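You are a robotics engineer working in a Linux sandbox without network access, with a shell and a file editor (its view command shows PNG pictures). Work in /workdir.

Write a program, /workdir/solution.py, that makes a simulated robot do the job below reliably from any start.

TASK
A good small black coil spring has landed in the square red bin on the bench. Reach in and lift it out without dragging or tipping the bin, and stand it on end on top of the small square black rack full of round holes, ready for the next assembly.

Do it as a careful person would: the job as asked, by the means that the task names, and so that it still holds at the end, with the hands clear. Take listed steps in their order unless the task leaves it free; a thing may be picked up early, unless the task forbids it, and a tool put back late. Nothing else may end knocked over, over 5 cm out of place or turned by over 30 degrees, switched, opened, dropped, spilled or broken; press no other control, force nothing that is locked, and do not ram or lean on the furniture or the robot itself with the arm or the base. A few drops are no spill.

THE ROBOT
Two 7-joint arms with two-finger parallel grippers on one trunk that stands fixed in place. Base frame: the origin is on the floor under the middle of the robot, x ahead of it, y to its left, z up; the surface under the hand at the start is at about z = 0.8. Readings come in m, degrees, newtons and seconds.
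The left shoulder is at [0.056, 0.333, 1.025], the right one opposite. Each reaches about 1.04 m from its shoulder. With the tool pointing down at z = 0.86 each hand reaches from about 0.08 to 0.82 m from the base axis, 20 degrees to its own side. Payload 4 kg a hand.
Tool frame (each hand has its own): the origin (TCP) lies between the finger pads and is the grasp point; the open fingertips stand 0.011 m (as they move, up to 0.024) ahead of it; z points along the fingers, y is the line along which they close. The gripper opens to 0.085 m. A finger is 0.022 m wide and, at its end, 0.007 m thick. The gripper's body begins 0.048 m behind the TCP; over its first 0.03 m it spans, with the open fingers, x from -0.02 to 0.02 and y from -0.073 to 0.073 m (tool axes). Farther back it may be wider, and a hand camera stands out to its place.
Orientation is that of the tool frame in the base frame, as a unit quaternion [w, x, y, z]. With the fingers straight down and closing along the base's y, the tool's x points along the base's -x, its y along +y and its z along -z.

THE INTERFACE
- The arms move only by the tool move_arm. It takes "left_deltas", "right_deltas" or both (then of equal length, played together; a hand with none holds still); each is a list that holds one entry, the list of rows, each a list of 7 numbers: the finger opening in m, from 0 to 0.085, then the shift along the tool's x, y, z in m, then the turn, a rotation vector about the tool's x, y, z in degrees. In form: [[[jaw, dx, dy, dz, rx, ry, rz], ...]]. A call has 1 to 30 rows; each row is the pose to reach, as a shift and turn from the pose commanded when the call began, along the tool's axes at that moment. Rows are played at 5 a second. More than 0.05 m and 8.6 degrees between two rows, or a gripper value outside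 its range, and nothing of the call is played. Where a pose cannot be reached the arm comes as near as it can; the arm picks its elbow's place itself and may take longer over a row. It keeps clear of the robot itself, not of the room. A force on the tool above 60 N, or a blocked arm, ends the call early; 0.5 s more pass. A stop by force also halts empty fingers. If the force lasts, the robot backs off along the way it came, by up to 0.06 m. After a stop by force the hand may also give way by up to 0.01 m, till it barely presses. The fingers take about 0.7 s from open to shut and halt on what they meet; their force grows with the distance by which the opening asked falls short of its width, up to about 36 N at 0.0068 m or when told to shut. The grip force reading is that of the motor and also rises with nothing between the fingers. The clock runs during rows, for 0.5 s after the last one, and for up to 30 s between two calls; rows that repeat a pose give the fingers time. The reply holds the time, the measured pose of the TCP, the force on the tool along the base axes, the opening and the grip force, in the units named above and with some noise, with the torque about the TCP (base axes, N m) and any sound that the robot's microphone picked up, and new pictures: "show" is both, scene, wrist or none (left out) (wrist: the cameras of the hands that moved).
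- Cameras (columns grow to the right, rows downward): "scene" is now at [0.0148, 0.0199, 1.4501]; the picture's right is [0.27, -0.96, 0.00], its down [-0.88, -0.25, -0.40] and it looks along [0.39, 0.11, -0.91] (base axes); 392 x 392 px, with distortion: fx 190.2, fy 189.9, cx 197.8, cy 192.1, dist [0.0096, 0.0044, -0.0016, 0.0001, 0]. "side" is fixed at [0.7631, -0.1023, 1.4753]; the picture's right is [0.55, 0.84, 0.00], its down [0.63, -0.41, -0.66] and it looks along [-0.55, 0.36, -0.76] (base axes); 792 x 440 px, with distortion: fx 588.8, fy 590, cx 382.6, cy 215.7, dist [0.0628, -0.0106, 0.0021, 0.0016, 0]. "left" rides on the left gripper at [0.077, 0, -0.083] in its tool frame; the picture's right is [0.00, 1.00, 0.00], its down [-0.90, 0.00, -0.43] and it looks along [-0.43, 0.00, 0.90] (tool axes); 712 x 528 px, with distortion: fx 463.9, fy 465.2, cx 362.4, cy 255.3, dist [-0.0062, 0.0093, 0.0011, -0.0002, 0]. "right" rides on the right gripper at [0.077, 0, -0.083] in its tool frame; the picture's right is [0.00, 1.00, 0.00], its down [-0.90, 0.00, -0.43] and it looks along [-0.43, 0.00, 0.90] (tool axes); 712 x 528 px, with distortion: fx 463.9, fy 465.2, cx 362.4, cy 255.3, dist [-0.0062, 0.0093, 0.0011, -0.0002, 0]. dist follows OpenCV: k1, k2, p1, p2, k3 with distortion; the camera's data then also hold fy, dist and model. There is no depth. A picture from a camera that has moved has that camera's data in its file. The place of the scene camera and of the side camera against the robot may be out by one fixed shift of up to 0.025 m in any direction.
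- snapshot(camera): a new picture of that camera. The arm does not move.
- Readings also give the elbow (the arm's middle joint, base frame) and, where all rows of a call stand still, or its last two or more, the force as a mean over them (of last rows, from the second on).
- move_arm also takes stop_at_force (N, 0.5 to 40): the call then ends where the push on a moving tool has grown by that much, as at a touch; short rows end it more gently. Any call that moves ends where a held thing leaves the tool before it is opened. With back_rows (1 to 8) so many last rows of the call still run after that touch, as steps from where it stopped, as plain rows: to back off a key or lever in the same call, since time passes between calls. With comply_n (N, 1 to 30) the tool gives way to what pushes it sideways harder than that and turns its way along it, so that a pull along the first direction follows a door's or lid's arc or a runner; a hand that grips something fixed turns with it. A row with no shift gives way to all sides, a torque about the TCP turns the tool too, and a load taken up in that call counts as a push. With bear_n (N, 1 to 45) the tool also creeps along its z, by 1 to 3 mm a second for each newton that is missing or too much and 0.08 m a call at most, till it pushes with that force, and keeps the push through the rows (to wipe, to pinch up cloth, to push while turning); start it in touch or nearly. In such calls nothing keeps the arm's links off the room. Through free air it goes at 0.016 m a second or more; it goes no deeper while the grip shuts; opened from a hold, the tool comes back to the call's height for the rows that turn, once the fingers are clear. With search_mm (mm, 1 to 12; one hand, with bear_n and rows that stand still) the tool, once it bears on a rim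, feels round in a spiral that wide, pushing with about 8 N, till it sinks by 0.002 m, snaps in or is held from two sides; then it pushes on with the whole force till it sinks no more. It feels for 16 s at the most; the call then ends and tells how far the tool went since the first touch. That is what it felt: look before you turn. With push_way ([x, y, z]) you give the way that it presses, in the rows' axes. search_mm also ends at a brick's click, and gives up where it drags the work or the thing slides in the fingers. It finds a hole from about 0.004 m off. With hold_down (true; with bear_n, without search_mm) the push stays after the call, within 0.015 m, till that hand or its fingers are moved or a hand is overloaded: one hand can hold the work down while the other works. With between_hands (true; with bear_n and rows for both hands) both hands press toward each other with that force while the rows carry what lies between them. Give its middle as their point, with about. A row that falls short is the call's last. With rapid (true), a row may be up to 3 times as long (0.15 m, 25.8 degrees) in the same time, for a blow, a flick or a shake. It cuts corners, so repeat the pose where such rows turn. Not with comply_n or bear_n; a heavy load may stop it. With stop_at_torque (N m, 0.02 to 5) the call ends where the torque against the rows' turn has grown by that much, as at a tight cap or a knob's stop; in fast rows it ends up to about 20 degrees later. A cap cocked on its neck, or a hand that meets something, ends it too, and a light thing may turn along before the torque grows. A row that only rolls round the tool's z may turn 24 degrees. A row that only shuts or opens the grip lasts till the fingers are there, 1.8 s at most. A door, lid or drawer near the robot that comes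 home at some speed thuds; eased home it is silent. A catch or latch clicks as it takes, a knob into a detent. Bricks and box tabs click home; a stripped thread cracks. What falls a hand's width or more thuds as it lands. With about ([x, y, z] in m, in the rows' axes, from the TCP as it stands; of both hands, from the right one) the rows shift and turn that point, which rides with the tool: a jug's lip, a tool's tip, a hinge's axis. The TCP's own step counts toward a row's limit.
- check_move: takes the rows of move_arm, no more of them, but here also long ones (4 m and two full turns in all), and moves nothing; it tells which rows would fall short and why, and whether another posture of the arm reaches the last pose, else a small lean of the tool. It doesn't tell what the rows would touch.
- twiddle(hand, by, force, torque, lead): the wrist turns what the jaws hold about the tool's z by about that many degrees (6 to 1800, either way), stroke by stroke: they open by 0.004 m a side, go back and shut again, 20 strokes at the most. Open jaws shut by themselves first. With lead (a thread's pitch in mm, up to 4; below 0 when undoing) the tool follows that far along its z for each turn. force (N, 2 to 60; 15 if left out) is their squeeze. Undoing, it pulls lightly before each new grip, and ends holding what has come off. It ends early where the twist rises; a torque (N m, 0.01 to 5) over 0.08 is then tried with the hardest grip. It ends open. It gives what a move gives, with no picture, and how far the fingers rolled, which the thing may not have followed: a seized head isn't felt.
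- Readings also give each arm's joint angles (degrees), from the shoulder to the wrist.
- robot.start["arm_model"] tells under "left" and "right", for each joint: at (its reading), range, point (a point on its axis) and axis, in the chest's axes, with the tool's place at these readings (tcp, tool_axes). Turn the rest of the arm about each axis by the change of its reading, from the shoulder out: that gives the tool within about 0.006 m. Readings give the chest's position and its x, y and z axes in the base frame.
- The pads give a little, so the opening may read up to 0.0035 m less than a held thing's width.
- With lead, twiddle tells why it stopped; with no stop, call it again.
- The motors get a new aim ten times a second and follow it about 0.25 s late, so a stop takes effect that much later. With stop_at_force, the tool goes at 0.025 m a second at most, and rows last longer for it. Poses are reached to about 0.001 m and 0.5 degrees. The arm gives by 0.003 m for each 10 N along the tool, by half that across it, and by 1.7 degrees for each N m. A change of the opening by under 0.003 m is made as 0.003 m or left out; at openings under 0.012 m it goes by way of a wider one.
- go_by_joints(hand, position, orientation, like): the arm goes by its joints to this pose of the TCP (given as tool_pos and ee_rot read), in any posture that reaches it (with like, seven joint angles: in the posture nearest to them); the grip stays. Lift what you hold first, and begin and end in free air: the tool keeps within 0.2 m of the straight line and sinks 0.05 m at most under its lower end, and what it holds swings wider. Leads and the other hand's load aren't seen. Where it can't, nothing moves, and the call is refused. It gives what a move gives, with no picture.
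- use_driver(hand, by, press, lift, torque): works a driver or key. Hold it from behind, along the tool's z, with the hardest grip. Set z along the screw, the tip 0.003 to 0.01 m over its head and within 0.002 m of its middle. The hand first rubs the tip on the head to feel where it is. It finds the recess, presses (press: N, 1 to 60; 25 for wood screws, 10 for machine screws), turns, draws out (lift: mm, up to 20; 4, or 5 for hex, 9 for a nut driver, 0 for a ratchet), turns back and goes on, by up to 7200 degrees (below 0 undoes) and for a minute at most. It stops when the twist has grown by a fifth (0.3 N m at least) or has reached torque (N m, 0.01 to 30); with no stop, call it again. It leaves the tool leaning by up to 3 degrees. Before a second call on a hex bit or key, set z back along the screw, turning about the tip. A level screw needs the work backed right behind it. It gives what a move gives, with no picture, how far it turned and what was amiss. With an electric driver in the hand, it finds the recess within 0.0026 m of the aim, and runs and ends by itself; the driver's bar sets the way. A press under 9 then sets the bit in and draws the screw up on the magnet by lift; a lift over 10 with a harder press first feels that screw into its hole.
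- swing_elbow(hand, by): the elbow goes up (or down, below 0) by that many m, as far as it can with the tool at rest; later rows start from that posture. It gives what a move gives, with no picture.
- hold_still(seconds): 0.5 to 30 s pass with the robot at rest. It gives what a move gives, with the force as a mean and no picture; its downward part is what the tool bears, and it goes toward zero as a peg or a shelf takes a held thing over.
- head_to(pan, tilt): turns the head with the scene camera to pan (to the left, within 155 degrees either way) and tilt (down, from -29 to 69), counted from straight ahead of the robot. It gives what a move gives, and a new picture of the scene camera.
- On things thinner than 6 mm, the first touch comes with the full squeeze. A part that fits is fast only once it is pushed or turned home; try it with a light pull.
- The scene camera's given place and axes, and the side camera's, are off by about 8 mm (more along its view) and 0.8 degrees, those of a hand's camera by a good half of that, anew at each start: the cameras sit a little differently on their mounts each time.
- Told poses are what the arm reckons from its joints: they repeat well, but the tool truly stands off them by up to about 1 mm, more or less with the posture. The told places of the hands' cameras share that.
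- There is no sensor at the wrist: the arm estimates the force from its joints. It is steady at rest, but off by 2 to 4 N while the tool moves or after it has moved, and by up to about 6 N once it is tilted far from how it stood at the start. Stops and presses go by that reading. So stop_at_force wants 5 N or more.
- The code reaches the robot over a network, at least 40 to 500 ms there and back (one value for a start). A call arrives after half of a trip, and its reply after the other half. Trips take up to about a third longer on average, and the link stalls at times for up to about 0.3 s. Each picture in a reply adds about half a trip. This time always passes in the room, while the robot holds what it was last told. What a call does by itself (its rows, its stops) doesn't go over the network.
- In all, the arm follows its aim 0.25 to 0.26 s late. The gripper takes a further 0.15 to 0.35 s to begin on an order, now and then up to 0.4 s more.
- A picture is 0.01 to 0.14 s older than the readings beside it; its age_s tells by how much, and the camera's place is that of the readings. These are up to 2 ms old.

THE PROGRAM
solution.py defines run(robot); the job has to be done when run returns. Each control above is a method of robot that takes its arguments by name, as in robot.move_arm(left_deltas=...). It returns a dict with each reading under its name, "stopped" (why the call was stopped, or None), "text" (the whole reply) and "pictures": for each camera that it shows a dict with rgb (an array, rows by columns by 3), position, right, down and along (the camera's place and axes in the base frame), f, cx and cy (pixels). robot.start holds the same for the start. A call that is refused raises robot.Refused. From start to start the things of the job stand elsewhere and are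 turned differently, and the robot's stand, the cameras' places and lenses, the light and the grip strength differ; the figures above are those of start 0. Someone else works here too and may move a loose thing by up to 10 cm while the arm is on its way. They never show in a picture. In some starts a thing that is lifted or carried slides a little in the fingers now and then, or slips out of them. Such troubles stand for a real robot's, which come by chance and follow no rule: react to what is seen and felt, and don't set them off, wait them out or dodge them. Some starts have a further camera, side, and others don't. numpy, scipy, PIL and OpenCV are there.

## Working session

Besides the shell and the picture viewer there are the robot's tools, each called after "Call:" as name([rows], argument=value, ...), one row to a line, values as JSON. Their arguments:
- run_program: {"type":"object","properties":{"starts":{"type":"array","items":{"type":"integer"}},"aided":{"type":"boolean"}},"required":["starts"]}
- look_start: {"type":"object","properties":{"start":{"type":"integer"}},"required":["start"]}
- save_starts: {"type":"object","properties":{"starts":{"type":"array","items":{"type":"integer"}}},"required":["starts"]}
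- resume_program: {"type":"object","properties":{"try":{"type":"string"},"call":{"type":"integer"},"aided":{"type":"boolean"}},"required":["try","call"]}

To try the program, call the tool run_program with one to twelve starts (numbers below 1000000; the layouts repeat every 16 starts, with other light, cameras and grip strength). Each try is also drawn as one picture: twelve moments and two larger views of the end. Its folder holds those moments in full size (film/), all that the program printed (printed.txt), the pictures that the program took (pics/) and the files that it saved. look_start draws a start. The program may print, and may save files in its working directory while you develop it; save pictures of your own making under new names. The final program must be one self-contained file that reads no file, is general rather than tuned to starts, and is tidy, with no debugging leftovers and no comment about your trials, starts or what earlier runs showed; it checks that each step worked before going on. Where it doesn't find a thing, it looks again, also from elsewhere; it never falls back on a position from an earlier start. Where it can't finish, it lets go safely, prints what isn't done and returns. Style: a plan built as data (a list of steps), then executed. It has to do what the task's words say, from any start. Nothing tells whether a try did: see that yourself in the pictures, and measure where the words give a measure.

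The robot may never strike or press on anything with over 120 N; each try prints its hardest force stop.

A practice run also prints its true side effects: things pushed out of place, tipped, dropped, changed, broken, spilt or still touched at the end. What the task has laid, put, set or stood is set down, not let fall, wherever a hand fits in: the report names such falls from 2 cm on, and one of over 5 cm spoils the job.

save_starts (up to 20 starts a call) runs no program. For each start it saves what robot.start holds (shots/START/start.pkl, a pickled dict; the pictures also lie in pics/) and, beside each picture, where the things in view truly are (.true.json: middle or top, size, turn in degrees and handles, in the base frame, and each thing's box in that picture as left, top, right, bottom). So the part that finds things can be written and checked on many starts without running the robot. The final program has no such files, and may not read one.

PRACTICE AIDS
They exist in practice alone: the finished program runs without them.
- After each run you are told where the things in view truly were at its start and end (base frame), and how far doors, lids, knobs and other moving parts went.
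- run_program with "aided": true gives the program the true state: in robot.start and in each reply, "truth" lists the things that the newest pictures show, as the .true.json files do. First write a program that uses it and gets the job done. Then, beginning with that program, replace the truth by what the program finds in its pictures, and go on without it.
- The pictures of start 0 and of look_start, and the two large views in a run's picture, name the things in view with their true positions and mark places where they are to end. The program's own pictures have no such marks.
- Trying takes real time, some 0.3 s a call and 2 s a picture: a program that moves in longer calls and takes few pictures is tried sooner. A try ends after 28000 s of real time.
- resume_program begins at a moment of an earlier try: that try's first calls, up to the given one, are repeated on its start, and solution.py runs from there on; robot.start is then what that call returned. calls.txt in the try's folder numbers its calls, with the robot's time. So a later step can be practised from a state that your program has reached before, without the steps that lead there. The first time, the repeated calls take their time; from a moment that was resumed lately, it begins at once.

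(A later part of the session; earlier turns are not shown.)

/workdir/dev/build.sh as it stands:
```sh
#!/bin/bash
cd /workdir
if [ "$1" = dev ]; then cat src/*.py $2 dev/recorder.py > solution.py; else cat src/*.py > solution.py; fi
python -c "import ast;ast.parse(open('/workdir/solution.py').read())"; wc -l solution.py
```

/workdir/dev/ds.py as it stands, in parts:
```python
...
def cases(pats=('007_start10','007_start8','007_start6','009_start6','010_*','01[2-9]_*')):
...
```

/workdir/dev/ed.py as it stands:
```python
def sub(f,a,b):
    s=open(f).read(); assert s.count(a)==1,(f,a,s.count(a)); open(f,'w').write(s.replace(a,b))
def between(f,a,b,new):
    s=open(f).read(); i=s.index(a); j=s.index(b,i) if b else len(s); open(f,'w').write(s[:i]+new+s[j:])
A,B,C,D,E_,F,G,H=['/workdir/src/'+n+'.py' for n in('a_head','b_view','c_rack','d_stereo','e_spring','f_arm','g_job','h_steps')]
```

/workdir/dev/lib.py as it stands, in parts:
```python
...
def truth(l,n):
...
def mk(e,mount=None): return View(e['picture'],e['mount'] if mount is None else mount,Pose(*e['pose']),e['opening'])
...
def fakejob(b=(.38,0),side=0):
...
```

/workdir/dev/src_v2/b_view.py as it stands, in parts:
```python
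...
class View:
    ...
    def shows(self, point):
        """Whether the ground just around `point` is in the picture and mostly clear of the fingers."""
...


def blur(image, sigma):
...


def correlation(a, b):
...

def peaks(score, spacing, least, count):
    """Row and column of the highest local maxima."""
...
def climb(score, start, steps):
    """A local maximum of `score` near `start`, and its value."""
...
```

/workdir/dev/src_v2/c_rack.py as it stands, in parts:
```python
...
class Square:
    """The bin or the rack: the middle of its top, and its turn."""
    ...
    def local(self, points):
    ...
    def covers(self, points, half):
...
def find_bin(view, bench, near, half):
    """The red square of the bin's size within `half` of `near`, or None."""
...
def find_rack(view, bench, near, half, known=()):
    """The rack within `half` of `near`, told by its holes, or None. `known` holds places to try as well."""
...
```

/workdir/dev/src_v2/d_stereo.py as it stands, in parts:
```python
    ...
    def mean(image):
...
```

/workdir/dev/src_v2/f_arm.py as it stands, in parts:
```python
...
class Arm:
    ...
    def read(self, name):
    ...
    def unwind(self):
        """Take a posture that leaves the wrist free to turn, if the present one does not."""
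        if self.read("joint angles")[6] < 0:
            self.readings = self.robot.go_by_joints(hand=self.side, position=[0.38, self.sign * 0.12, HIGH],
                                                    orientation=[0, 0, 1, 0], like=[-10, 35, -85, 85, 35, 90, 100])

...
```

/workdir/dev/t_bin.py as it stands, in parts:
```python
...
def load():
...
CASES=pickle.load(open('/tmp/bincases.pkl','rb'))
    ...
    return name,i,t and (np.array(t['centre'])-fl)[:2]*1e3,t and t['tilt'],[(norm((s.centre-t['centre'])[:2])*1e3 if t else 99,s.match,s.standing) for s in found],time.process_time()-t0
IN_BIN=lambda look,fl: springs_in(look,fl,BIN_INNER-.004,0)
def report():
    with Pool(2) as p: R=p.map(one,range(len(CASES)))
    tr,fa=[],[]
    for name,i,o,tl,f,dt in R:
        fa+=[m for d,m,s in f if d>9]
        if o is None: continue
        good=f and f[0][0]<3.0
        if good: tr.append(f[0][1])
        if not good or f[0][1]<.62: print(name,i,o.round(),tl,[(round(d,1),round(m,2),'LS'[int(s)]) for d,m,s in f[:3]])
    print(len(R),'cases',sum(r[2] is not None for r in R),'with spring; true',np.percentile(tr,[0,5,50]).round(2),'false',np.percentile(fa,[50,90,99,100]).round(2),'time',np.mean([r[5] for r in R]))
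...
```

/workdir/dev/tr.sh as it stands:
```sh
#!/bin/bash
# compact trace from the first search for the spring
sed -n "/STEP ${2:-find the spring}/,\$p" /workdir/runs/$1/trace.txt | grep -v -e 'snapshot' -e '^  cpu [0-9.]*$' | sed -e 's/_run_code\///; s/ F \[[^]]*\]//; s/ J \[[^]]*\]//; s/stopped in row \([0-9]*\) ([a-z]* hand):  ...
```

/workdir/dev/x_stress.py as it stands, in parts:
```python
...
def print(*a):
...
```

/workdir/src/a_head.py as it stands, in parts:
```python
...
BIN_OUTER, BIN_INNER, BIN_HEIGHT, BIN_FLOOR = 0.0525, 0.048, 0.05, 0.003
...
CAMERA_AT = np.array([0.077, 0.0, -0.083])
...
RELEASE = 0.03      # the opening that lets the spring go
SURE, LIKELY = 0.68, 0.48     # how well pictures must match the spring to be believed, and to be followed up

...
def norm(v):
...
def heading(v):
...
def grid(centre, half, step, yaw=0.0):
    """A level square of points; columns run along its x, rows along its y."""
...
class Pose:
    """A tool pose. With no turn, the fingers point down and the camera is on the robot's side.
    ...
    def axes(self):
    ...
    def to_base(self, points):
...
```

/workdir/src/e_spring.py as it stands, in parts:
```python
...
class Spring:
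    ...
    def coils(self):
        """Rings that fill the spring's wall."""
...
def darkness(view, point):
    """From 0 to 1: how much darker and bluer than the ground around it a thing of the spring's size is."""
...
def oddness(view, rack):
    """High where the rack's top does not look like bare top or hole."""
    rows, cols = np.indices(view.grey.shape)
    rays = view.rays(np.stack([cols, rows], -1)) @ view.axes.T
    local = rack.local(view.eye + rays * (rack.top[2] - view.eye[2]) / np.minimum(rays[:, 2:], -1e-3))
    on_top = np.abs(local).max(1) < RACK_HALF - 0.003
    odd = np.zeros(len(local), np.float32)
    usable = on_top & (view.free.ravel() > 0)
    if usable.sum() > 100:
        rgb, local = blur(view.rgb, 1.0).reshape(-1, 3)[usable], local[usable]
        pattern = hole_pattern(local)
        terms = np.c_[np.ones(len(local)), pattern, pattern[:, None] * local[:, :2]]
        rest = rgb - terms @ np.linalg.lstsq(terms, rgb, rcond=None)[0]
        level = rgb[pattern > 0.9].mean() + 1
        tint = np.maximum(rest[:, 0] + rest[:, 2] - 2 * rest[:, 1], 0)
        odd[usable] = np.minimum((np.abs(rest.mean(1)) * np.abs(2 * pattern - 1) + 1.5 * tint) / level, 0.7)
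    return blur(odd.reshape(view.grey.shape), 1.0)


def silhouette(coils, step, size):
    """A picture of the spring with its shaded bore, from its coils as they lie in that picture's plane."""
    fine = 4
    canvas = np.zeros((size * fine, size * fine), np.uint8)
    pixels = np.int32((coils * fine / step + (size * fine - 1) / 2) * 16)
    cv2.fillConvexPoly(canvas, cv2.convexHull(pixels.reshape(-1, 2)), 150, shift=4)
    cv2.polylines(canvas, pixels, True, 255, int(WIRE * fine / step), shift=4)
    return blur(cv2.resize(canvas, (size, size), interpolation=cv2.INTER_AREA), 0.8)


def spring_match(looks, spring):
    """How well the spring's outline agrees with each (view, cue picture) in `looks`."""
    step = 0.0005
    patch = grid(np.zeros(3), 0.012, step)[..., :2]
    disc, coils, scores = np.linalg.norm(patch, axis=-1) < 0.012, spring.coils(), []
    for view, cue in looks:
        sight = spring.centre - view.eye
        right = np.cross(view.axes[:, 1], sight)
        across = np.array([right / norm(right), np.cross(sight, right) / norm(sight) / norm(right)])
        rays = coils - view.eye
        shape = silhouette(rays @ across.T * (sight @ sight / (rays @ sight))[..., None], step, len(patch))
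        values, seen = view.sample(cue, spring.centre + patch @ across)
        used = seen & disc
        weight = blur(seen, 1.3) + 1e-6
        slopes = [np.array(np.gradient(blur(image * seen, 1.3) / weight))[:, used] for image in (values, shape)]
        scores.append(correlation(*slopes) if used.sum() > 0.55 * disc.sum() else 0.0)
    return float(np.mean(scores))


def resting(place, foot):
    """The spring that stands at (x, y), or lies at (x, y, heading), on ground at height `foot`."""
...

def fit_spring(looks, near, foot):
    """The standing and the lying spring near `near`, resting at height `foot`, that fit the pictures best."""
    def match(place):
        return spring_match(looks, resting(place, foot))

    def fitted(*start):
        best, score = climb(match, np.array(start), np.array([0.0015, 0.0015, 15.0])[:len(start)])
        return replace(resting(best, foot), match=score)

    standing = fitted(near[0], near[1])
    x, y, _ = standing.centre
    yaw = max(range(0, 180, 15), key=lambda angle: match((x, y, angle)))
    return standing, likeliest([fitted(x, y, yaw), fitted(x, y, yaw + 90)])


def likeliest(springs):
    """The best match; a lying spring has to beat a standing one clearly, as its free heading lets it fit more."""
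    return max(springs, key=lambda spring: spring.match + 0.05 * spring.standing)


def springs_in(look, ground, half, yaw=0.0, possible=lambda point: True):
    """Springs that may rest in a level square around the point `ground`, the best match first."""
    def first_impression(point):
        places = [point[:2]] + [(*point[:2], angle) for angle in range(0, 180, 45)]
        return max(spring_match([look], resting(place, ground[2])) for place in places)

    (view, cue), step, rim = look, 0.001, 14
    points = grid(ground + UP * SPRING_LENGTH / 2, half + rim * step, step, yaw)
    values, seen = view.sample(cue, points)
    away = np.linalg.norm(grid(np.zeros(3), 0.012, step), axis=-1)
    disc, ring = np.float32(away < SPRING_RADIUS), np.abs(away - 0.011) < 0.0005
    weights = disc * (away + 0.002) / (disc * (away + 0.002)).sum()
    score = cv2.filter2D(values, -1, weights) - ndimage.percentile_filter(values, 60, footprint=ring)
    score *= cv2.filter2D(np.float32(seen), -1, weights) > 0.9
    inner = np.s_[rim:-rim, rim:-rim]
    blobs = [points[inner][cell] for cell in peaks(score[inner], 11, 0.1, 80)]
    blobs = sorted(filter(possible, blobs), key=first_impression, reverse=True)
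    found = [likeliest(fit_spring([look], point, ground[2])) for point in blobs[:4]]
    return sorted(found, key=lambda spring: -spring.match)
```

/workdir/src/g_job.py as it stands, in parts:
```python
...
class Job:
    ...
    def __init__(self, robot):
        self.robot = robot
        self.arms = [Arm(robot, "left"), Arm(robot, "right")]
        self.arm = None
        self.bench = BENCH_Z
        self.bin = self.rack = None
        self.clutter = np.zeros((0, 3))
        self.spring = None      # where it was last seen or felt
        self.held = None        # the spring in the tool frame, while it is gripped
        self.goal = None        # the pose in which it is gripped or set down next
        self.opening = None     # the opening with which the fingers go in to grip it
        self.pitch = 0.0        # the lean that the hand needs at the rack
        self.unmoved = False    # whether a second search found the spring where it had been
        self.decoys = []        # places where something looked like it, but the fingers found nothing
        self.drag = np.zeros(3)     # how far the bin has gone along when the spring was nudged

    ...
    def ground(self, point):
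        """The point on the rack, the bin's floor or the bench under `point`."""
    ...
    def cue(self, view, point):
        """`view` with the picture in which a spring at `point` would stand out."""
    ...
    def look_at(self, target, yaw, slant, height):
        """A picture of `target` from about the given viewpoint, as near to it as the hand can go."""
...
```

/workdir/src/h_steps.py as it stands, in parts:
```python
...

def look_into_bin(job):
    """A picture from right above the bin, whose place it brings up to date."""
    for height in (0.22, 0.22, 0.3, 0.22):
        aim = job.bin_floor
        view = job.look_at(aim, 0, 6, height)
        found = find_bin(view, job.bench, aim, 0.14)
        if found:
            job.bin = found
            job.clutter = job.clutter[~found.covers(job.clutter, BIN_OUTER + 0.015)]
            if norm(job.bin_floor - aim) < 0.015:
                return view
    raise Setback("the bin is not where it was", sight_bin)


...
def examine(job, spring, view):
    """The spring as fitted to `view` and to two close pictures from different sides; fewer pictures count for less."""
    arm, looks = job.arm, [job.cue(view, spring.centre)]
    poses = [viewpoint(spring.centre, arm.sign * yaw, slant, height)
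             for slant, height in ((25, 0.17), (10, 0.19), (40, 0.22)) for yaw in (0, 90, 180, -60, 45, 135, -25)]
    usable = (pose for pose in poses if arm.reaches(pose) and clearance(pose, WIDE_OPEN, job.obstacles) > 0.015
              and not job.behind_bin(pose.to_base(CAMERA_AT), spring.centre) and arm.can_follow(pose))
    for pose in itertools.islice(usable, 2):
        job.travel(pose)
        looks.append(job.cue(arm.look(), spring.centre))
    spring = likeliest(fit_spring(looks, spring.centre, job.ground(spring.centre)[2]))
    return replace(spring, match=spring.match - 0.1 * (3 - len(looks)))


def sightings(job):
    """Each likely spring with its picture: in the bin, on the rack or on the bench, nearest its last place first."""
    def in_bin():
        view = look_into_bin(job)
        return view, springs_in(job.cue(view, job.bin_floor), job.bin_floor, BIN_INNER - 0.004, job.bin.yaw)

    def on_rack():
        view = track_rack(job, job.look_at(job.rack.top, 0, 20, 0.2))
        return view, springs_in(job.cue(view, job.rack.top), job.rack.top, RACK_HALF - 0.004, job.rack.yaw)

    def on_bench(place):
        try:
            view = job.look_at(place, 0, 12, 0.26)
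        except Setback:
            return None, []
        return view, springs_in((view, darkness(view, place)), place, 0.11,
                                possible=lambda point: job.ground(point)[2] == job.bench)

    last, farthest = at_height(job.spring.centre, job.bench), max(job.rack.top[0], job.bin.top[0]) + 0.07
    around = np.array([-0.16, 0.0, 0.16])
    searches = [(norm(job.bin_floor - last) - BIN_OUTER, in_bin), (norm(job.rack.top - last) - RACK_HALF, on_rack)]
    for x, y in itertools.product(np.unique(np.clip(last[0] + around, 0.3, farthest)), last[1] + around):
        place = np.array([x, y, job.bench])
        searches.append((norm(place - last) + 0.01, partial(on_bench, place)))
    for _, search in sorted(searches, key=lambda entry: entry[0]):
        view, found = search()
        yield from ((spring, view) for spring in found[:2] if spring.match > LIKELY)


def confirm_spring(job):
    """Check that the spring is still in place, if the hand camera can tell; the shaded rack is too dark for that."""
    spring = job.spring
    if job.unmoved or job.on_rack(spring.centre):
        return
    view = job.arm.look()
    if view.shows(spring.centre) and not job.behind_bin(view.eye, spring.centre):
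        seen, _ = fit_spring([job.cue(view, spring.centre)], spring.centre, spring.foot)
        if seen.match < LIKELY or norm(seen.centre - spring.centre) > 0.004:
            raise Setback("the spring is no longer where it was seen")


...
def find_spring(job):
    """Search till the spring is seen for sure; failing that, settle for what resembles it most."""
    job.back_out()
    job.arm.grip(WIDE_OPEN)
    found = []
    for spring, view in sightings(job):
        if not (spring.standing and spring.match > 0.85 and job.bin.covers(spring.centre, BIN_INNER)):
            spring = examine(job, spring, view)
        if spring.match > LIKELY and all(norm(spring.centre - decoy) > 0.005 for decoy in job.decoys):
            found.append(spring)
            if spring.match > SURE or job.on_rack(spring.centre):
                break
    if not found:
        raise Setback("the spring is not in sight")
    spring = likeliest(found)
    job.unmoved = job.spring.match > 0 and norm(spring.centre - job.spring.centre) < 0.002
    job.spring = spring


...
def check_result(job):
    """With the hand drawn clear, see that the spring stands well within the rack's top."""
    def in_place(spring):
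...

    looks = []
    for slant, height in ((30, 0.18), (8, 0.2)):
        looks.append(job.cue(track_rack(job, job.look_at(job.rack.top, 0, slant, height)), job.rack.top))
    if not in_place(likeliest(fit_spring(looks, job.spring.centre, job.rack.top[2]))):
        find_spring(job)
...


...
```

```bash
cd /workdir/dev; cat > t_gain.py <<'EOF'
from t_bin import *
import lib
def gain(look,spring):
    G=[]
    def corr(a,b):
        G.append(float((a*b).sum()/(b*b).sum()*255)); return 0
    c=lib.correlation; lib.correlation=corr; lib.spring_match([look],spring); lib.correlation=c
    return G[0] if G else 0
def one(k):
    name,i,e,fl,t=CASES[k]; v=mk(e); cue=darkness(v,fl); out=[]
    for s in springs_in((v,cue),fl,BIN_INNER-.004,0):
        if not t or norm((s.centre-t['centre'])[:2])>.012: out.append(('false',s.match,gain((v,cue),s)))
    if t:
        s=likeliest(fit_spring([(v,cue)],np.array(t['centre']),.803)); out.append(('true',s.match,gain((v,cue),s)))
    return out
with Pool(2) as p: R=sum(p.map(one,range(len(CASES))),[])
for k in ('true','false'): print('bin',k,np.percentile([r[2] for r in R if r[0]==k],[0,5,25,50,75,95,100]).round(2))
R={'rack':[],'bench':[]}
for name,i,e,s,L in cases(('019_*','02*')):
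    if not L['rack']: continue
    rack=Square(*L['rack']); v=mk(e)
    if not v.shows(s.centre): continue
    if rack.covers(s.centre,.03) and s.centre[2]>.816 and len(R['rack'])<40 and 'check_result' in e['tag']:
        look=(v,oddness(v,rack)); f=likeliest(fit_spring([look],s.centre,.814)); R['rack'].append(gain(look,f))
    if s.centre[2]<.8075 and len(R['bench'])<30:
        look=(v,darkness(v,s.centre)); f=likeliest(fit_spring([look],s.centre,.8)); R['bench'].append(gain(look,f))
for k in R: print(k,len(R[k]),np.percentile(R[k] or [0],[0,5,25,50,75,95,100]).round(2))
EOF
time OMP_NUM_THREADS=1 python t_gain.py
```

```text
bin true [0.25 0.44 0.56 0.62 0.72 0.77 0.79]
bin false [0.07 0.08 0.1  0.14 0.21 0.26 0.32]
rack 40 [0.17 0.22 0.25 0.35 0.46 0.52 0.54]
bench 12 [0.47 0.48 0.51 0.52 0.53 0.56 0.59]
real	1m5.165s
user	1m46.378s
sys	0m1.256s
```

```bash
cd /workdir/dev; cat > /tmp/e1.py <<'EOF'
from ed import *
sub(E_,"""    \"\"\"How well the spring's outline agrees with each (view, cue picture) in `looks`.\"\"\"""","""    \"\"\"How well the spring's outline agrees with each (view, cue picture) in `looks`; a faint one counts for less.\"\"\"""")
sub(E_,"""        slopes = [np.array(np.gradient(blur(image * seen, 1.3) / weight))[:, used] for image in (values, shape)]
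        scores.append(correlation(*slopes) if used.sum() > 0.55 * disc.sum() else 0.0)
""","""        shown, drawn = (np.array(np.gradient(blur(image * seen, 1.3) / weight))[:, used] for image in (values, shape))
        contrast = (shown * drawn).sum() / ((drawn * drawn).sum() + 1e-9)
        scores.append(correlation(shown, drawn) * np.clip(contrast / 0.3, 0, 1) * (used.sum() > 0.55 * disc.sum()))
""")
sub(E_,"interpolation=cv2.INTER_AREA), 0.8)","interpolation=cv2.INTER_AREA), 0.8) / 255")
sub(E_,"np.minimum((np.abs(rest.mean(1)) * np.abs(2 * pattern - 1) + 1.5 * tint) / level, 0.7)","np.minimum((np.abs(rest.mean(1)) * np.abs(4 * pattern - 2) + 3 * tint) / level, 1.4)")
sub(E_,"""    blobs = [points[inner][cell] for cell in peaks(score[inner], 11, 0.1, 80)]
""","""    blobs = [points[inner][cell] for cell in peaks(score[inner], 11, 0.1, 80) + peaks(mass[inner], 11, 0.1, 2)]
""")
sub(E_,"""    score = cv2.filter2D(values, -1, weights) - ndimage.percentile_filter(values, 60, footprint=ring)
    score *= cv2.filter2D(np.float32(seen), -1, weights) > 0.9
""","""    mass = cv2.filter2D(values, -1, weights) * (cv2.filter2D(np.float32(seen), -1, weights) > 0.9)
    score = mass - ndimage.percentile_filter(values, 60, footprint=ring)
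""")
EOF
PYTHONPATH=. python /tmp/e1.py; time OMP_NUM_THREADS=1 python t_bin.py; cat t_cf.py
```

```text
010_start21 26 [10. 39.] 90 [(3.3, np.float64(0.75), 'L'), (3.3, np.float64(0.75), 'L'), (95.7, np.float64(0.47), 'L')]
021_start53 13 [-38. -38.] 90 [(6.6, np.float64(0.63), 'L'), (6.7, np.float64(0.63), 'L'), (6.6, np.float64(0.63), 'L')]
021_start53 136 [-35. -34.] 90 [(1.3, np.float64(0.54), 'L'), (9.7, np.float64(0.43), 'S'), (9.7, np.float64(0.43), 'S')]
137 cases 132 with spring; true [0.54 0.77 0.89] false [0.42 0.54 0.6  0.61] time 0.5264693479562044
from ds import *
R=[];rng=np.random.default_rng(0)
for name,i,e,s,L in cases():
    if 'confirm_spring' not in e['tag'] or s.centre[2]>.815: continue
    v=mk(e); j=fakejob()
    prev=[x for x in L['log'][:i] if 'look_into_bin' in x['tag']][-1]; tb=truth(e,'reject bin') or truth(prev,'reject bin')
    j.bin=Square(at_height(tb['centre'],.85),tb['yaw'])
    if not v.shows(s.centre) or j.behind_bin(v.eye,s.centre): continue
    lk=[(v,darkness(v,s.centre))]; a=fit_spring(lk,s.centre,s.foot)[not s.standing]
    aim=v.pose.to_base(np.array([0,0,.018])); low=aim[2]<.83; gone=norm((aim-s.centre)[:2])>.015 and low
    if gone:
        f=fit_spring(lk,aim,.803); print('gone',name,i,[round(x.match,2) for x in f],[round(norm((x.centre-aim)[:2])*1e3,1) for x in f]); continue
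    R.append((low,a.match,norm((a.centre-s.centre)[:2])*1e3))
    if a.match<.6 or R[-1][2]>2.5: print(name,i,'low' if low else 'hover',s.standing,np.round(R[-1][1:],2))
R=np.array(R)
for l in(0,1): print(l,(R[:,0]==l).sum(),np.percentile(R[R[:,0]==l,1:],[0,10,50,100],axis=0).T.round(2))
real	0m39.281s
user	1m13.113s
sys	0m0.677s
```

```bash
cd /workdir/dev; cat > /tmp/e1.py <<'EOF'
from ed import *
between(E_,"def fit_spring(","def likeliest",'''def fit_spring(looks, near, foot, walls):
    """The standing and the lying spring that fit the pictures best.

    They are near `near`, rest at height `foot` and keep out of the walls of the bin `walls`.
    """
    def match(place):
        spring = resting(place, foot)
        outward = np.abs(walls.local(spring.coils())[..., :2]).max(-1)
        return spring_match(looks, spring) - 100 * max(min(outward.max() - BIN_INNER, BIN_OUTER - outward.min()), 0)

    def fitted(*start):
        best, score = climb(match, np.array(start), np.array([0.0015, 0.0015, 15.0])[:len(start)])
        return replace(resting(best, foot), match=score)

    standing = fitted(near[0], near[1])
    x, y, _ = standing.centre
    yaw = max(range(0, 180, 15), key=lambda angle: match((x, y, angle)))
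    return standing, likeliest([fitted(x, y, yaw), fitted(x, y, yaw + 90)])


''')
sub(E_,"def springs_in(look, ground, half, yaw=0.0, possible=lambda point: True):","def springs_in(look, walls, ground, half, yaw=0.0, possible=lambda point: True):")
sub(E_,"""    found = [likeliest(fit_spring([look], point, ground[2])) for point in blobs[:4]]
    return sorted(found, key=lambda spring: -spring.match)
""","""    found = [likeliest(fit_spring([look], point, ground[2], walls)) for point in blobs[:4]]
    found.sort(key=lambda spring: -spring.match)
    return [spring for index, spring in enumerate(found)
            if all(norm(spring.centre - better.centre) > 0.003 for better in found[:index])]
""")
sub(H,"job.ground(spring.centre)[2]))","job.ground(spring.centre)[2], job.bin))")
sub(H,"springs_in(job.cue(view, job.bin_floor), job.bin_floor, BIN_INNER - 0.004, job.bin.yaw)","springs_in(job.cue(view, job.bin_floor), job.bin, job.bin_floor, BIN_INNER - 0.006, job.bin.yaw)")
sub(H,"springs_in(job.cue(view, job.rack.top), job.rack.top,","springs_in(job.cue(view, job.rack.top), job.bin, job.rack.top,")
sub(H,"darkness(view, place)), place, 0.11,","darkness(view, place)), job.bin, place, 0.11,")
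sub(H,"spring.centre, spring.foot)","spring.centre, spring.foot, job.bin)")
sub(H,"job.spring.centre, job.rack.top[2]))","job.spring.centre, job.rack.top[2], job.bin))")
sub('t_bin.py',"springs_in(look,fl,BIN_INNER-.004,0)","springs_in(look,Square(fl+(0,0,.047),0),fl,BIN_INNER-.006,0)")
EOF
PYTHONPATH=. python /tmp/e1.py; time OMP_NUM_THREADS=1 python t_bin.py
```

```text
021_start53 13 [-38. -38.] 90 [(6.1, np.float64(0.63), 'L'), (81.2, np.float64(0.27), 'L'), (114.0, np.float64(0.24), 'L')]
021_start53 136 [-35. -34.] 90 [(1.3, np.float64(0.54), 'L'), (9.7, np.float64(0.43), 'S'), (75.7, np.float64(0.23), 'L')]
137 cases 132 with spring; true [0.54 0.73 0.89] false [0.38 0.52 0.59 0.61] time 0.6170401722262774
real	0m45.575s
user	1m25.578s
sys	0m0.631s
```

```bash
cd /workdir/dev; cp ../src/e_spring.py /tmp/e_spring_before.py; cat > /tmp/e1.py <<'EOF'
from ed import *
between(E_,"    def fitted(*start):","def likeliest",'''    def fitted(start):
        best, score = climb(match, np.array(start), np.array([0.0015, 0.0015, 15.0])[:len(start)])
        return replace(resting(best, foot), match=score)

    places = grid(near, 0.006, 0.003).reshape(-1, 3)[:, :2]
    lying = sorted(((x, y, yaw) for x, y in places for yaw in range(0, 180, 30)), key=match, reverse=True)
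    return fitted(max(places, key=match)), likeliest(map(fitted, lying[:3]))


''')
sub('t_bin.py',"        fa+=[m for d,m,s in f if d>9]\n","        fa+=[m for d,m,s in f if d>9]\n        if any(m>.55 and d>9 for d,m,s in f): print('  false',name,i,[(round(d),round(float(m),2)) for d,m,s in f])\n")
EOF
PYTHONPATH=. python /tmp/e1.py; time OMP_NUM_THREADS=1 python t_bin.py
```

```text
  false 010_start0 13 [(0, 0.95), (74, 0.61)]
  false 010_start0 18 [(1, 0.84), (82, 0.59)]
  false 010_start0 27 [(1, 0.96), (68, 0.56)]
  false 010_start0 32 [(0, 0.87), (64, 0.58)]
  false 010_start0 65 [(1, 0.84), (62, 0.56)]
  false 010_start0 70 [(0, 0.92), (58, 0.57)]
  false 010_start20 8 [(1, 0.96), (60, 0.57)]
  false 020_start40 10 [(1, 0.95), (52, 0.58)]
  false 021_start51 8 [(2, 0.95), (60, 0.59)]
021_start53 13 [-38. -38.] 90 [(6.2, np.float64(0.63), 'L'), (81.3, np.float64(0.27), 'L'), (114.0, np.float64(0.24), 'L')]
021_start53 136 [-35. -34.] 90 [(1.4, np.float64(0.55), 'L'), (9.7, np.float64(0.43), 'S'), (75.7, np.float64(0.24), 'L')]
137 cases 132 with spring; true [0.55 0.73 0.89] false [0.38 0.52 0.59 0.61] time 1.2022470542627732
real	1m27.894s
user	2m45.692s
sys	0m0.649s
```

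```bash
cd /workdir/dev; cat > t_ex.py <<'EOF'
from ds import *
from multiprocessing import Pool
import collections
def run_one(d):
    L=pickle.load(open(d,'rb')); log=L['log']; out=[]; name=d.split('/')[-2]
    j=fakejob(); j.rack=Square(*L['rack']); j.bin=Square(*L['bin']); T=None; base=None; i=0; done=set()
    while i<len(log):
        e=log[i]; T=truth(e,'coil spring') or T
        if 'look_into_bin' in e['tag']:
            j.bin=find_bin(mk(e),.8,j.bin.top,.14) or j.bin
        if 'sightings' in e['tag'] and 'examine' not in e['tag']: base=e
        if e['tag'].endswith('examine') and i+1<len(log) and log[i+1]['tag'].endswith('examine'):
            es=[base,e,log[i+1]]; i+=1; vs=[mk(x) for x in es]
            T=truth(log[i],'coil spring') or T
            p=Pose(*e['pose']); eye=p.to_base(CAMERA_AT); ax=p.axes@np.array([-.4305,0,.9026]); near=eye+ax*(.81-eye[2])/ax[2]
            if j.on_rack(near): near=eye+ax*(.82-eye[2])/ax[2]; j.rack=find_rack(vs[0],.8,j.rack.top,.02,[j.rack]) or j.rack
            key=tuple((near[:2]/.004).round())+(tuple(T['centre']) if norm((near-T['centre'])[:2])<.012 else ())
            if key not in done:
                done.add(key)
                f=fit_spring([j.cue(v,near) for v in vs],near,j.ground(near)[2],j.bin); b=likeliest(f)
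                w='rack' if j.on_rack(near) else 'bin' if j.bin.covers(near,BIN_OUTER) else 'bench'
                tl=T['tilt']; k='false' if norm((near-T['centre'])[:2])>.012 else 'stand' if min(tl,180-tl)<15 else 'lying'
                out.append((w,k,name,i,f[0].match,f[1].match,norm((b.centre-T['centre'])[:2])*1e3,abs((heading(b.axis)-T['yaw']-90+90)%180-90),near))
        i+=1
    return out
with Pool(2) as p: R=sum(p.map(run_one,sorted(sum([glob.glob(f'/workdir/runs/{a}/log.pkl') for a in sys.argv[1:]],[])),1),[])
G=collections.defaultdict(list)
for r in R: G[r[:2]].append(r)
for k in sorted(G):
    a=np.array([r[4:8] for r in G[k]]); print(k,len(a),'best',np.percentile(a[:,:2].max(1),[0,10,50,90,100]).round(2),*(['S-L',np.percentile(a[:,0]-a[:,1],[0,50,100]).round(2),'err',np.percentile(a[:,2],[50,100]).round(1)] if k[1]!='false' else []), *(['ang',np.percentile(a[:,3],[50,100]).round()] if k[1]=='lying' else []))
for r in R:
    m=max(r[4:6])
    if (r[1]=='false' and m>.47) or (r[1]!='false' and (m<.6 or r[6]>2.5)): print(r[:4],np.round(r[4:8],2),r[8].round(3))
EOF
time OMP_NUM_THREADS=1 python t_ex.py '019*' '02[01]*'
```

```text
('bench', 'false') 83 best [0.03 0.07 0.17 0.3  0.77]
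('bin', 'false') 18 best [0.06 0.07 0.11 0.16 0.16]
('bin', 'lying') 8 best [0.57 0.58 0.73 0.84 0.85] S-L [-0.33 -0.23 -0.16] err [1.3 2. ] ang [ 3. 86.]
('bin', 'stand') 5 best [0.65 0.66 0.76 0.8  0.8 ] S-L [-0.02  0.1   0.13] err [1.  1.2]
('rack', 'false') 3 best [0.17 0.17 0.17 0.29 0.32]
('rack', 'lying') 4 best [0.58 0.59 0.64 0.73 0.75] S-L [-0.22 -0.15  0.06] err [0.6 1.1] ang [6. 8.]
('rack', 'stand') 11 best [0.6  0.69 0.71 0.76 0.82] S-L [0.12 0.18 0.23] err [0.9 1.4]
('rack', 'lying', '019_start1', 112) [0.4  0.58 0.47 7.88] [0.528 0.051 0.82 ]
('rack', 'stand', '020_start40', 19) [ 0.6   0.48  1.19 27.  ] [0.717 0.025 0.82 ]
('bench', 'false', '020_start45', 16) [ 0.77  0.6  53.97  1.  ] [ 0.425 -0.038  0.81 ]
('bench', 'false', '020_start45', 21) [ 0.74  0.61 53.75  1.  ] [ 0.424 -0.039  0.81 ]
('bin', 'lying', '021_start53', 15) [ 0.43  0.59  1.74 86.31] [ 0.228 -0.093  0.81 ]
('bin', 'lying', '021_start53', 99) [ 0.38  0.57  1.95 86.17] [ 0.23  -0.086  0.81 ]
real	1m13.675s
user	1m49.828s
sys	0m2.240s
```

```bash
cd /workdir/dev; cat > /tmp/e1.py <<'EOF'
from ed import *
sub(H,"            if spring.match > SURE or job.on_rack(spring.centre):\n                break","            if spring.match > SURE or job.ground(spring.centre)[2] > job.bench:\n                break")
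sub(H,'''"""Search till the spring is seen for sure; failing that, settle for what resembles it most."""''','''"""Search till the spring is seen in the bin, on the rack or for sure; else settle for what resembles it most."""''')
sub(A,"SURE, LIKELY = 0.68, 0.48","SURE, LIKELY = 0.65, 0.45")
sub('t_cf.py',"fit_spring(lk,s.centre,s.foot)","fit_spring(lk,s.centre,s.foot,j.bin)")
sub('t_cf.py',"fit_spring(lk,aim,.803)","fit_spring(lk,aim,.803,j.bin)")
sub('t_cf.py',"in cases():","in cases(('010_*','01[2-9]_*','02*')):")
sub('t_cf.py',"or s.centre[2]>.815:","or s.centre[2]>.815 or not s.standing:")
sub('t_cf.py',"[round(x.match,2) for x in f]","[round(float(x.match),2) for x in f]")
EOF
PYTHONPATH=. python /tmp/e1.py; time OMP_NUM_THREADS=1 python t_cf.py
```

```text
010_start20 20 low True [0.57 1.02]
010_start7 32 hover True [0.9  2.96]
gone 014_start1 11 [0.1, 0.16] [9.6, 7.6]
014_start36 87 hover True [0.48 2.32]
021_start53 217 low True [0.71 2.88]
0 55 [[0.48 0.9  0.94 0.96]
 [0.03 0.42 0.79 2.96]]
1 43 [[0.57 0.72 0.9  0.95]
 [0.06 0.31 0.78 2.88]]
real	0m42.190s
user	0m40.369s
sys	0m1.220s
```

```bash
cd /workdir/dev; cat > /tmp/e1.py <<'EOF'
from ed import *
sub(F,'''        """Take a posture that leaves the wrist free to turn, if the present one does not."""
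        if self.read("joint angles")[6] < 0:
''','''        """Take a posture that leaves the shoulder and the wrist free to turn, if the present one does not."""
        _, shoulder, *_, wrist = self.read("joint angles")
        if shoulder < 0 or wrist < 0:
''')
sub(G,"""        self.decoys = [] ""","""        self.misses = 0         # how many searches have not found it
        self.decoys = [] """)
sub(H,'''def look_into_bin(job):''','''def look_into_bin(job, yaw):''')
sub(H,"job.look_at(aim, 0, 6, height)","job.look_at(aim, yaw, 6, height)")
sub(H,"view = look_into_bin(job)","view = look_into_bin(job, yaw)")
sub(H,"job.look_at(job.rack.top, 0, 20, 0.2))\n        return","job.look_at(job.rack.top, yaw, 20, 0.2))\n        return")
sub(H,"job.look_at(place, 0, 12, 0.26)","job.look_at(place, yaw, 12, 0.26)")
sub(H,"""    around = np.array([-0.16, 0.0, 0.16])
""","""    yaw, shift = ((0, 0.0), (25, 0.06), (-25, -0.06))[job.misses % 3]
    around = np.array([-0.16, 0.0, 0.16]) + shift
""")
sub(H,'''    """Each likely spring with its picture: in the bin, on the rack or on the bench, nearest its last place first."""''','''    """Each likely spring with its picture: in the bin, on the rack or on the bench, nearest its last place first.

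    After a search that missed it, the viewpoints are different ones.
    """''')
sub(H,"""    if not found:
        raise""","""    if not found:
        job.misses += 1
        raise""")
EOF
PYTHONPATH=. python /tmp/e1.py; cd ..;  dev/tr.sh 021_start52 "find the spring" 2000 | grep -v -e 'travel/move' -e 'check ' -e 'back_out' | cut -c1-130 | head -42
```

```text
STEP find the spring
 fit 1 [ 0.3127 -0.0502 0.808 ] S0.96 L0.69@179
 cpu 0.7 [ 0.3125 -0.05 0.85 ] 0.0
STEP choose a grip
STEP reach for the spring
 reach_for_spring/grip left t 46.7 [0.3345, -0.0494, 0.9197] [ 0. -20. -0.] w 0.0301 
 fit 1 [ 0.3124 -0.0498 0.808 ] S0.94 L0.87@-5
 reach_for_spring/move left t 52.6 [0.3126, -0.0496, 0.8282] [ 0. -0. -0.] w 0.0301 
 TRUE coil spring [0.284, -0.027, 0.808] -89.0 0
 fit 1 [ 0.3113 -0.048 0.808 ] S-0.12 L-0.07@94
 SETBACK the spring is no longer where it was seen
 cpu 0.4 [ 0.3127 -0.0502 0.8284] [0. 0. 0.]
STEP find the spring
 find_spring/grip left t 58.4 [0.3123, -0.0499, 0.8892] [ 0. -0. -0.] w 0.0851 
 fit 1 [ 0.2831 -0.0265 0.808 ] S0.94 L0.66@5
 cpu 0.6 [ 0.3128 -0.0496 0.85 ] 0.0
STEP choose a grip
 choose_grip/nudge_spring/grip left t 65.4 [0.3346, -0.05, 0.9193] [ -0. -20. 0.] w 0.0 
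 nudge_spring/touch_down/move left t 70.5 [0.283, -0.0259, 0.8469] [0. 0. 0.] w 0.0 
 nudge_spring/touch_down/move left t 74.5 [0.283, -0.0263, 0.8368] [0. 0. 0.] w 0.0 STOP17 the force on the tool 
 choose_grip/nudge_spring/move left t 77.0 [0.2981, -0.0269, 0.8369] [0. 0. 0.] w 0.0 
 TRUE coil spring [0.291, -0.027, 0.808] -89.0 0
 choose_grip/nudge_spring/move left t 79.0 [0.2981, -0.0267, 0.8424] [0. 0. 0.] w 0.0 
 choose_grip/find_spring/grip left t 85.3 [0.2979, -0.0269, 0.8888] [0. 0. 0.] w 0.0851 
 fit 1 [ 0.2903 -0.0268 0.808 ] S0.94 L0.68@12
 choose_grip/nudge_spring/grip left t 92.9 [0.3344, -0.0493, 0.9196] [ -0. -20. 0.] w 0.0 
 nudge_spring/touch_down/move left t 98.0 [0.2902, -0.0263, 0.847] [-0. 0. -0.] w 0.0 
 nudge_spring/touch_down/move left t 102.0 [0.2901, -0.027, 0.8371] [ 0. -0. -0.] w 0.0 STOP17 the force on the tool 
 choose_grip/nudge_spring/move left t 104.5 [0.3051, -0.0275, 0.8367] [ 0. -0. -0.] w 0.0 
 TRUE coil spring [0.301, -0.027, 0.808] -88.0 0
 TRUE reject bin [0.315, -0.05, 0.825] -90.0 0
 choose_grip/nudge_spring/move left t 106.5 [0.305, -0.027, 0.8425] [ 0. -0. -0.] w 0.0 
 choose_grip/find_spring/grip left t 112.9 [0.3055, -0.0271, 0.8895] [ 0. -0. -0.] w 0.0851 
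 fit 1 [ 0.3005 -0.0269 0.808 ] S0.95 L0.67@38
STEP reach for the spring
 reach_for_spring/grip left t 119.8 [0.3353, -0.0499, 0.9185] [ -0. -19. 0.] w 0.0294 
 fit 1 [ 0.3014 -0.0264 0.808 ] S0.93 L0.81@84
 reach_for_spring/move left t 128.5 [0.3026, -0.0271, 0.8301] [90. 0. -6.] w 0.0294 
 fit 1 [ 0.301 -0.0265 0.808 ] S0.91 L0.83@101
 cpu 0.4 [ 0.3029 -0.0269 0.8307] [90. 0. -6.]
STEP grip the spring
 grip_spring/grip left t 131.4 [0.3027, -0.0273, 0.8306] [90. 0. -6.] w 0.0147 
```

```bash
cd /workdir; cp -r src dev/src_v3; dev/build.sh dev dev/x_stress.py
```

```text
1426 solution.py
```

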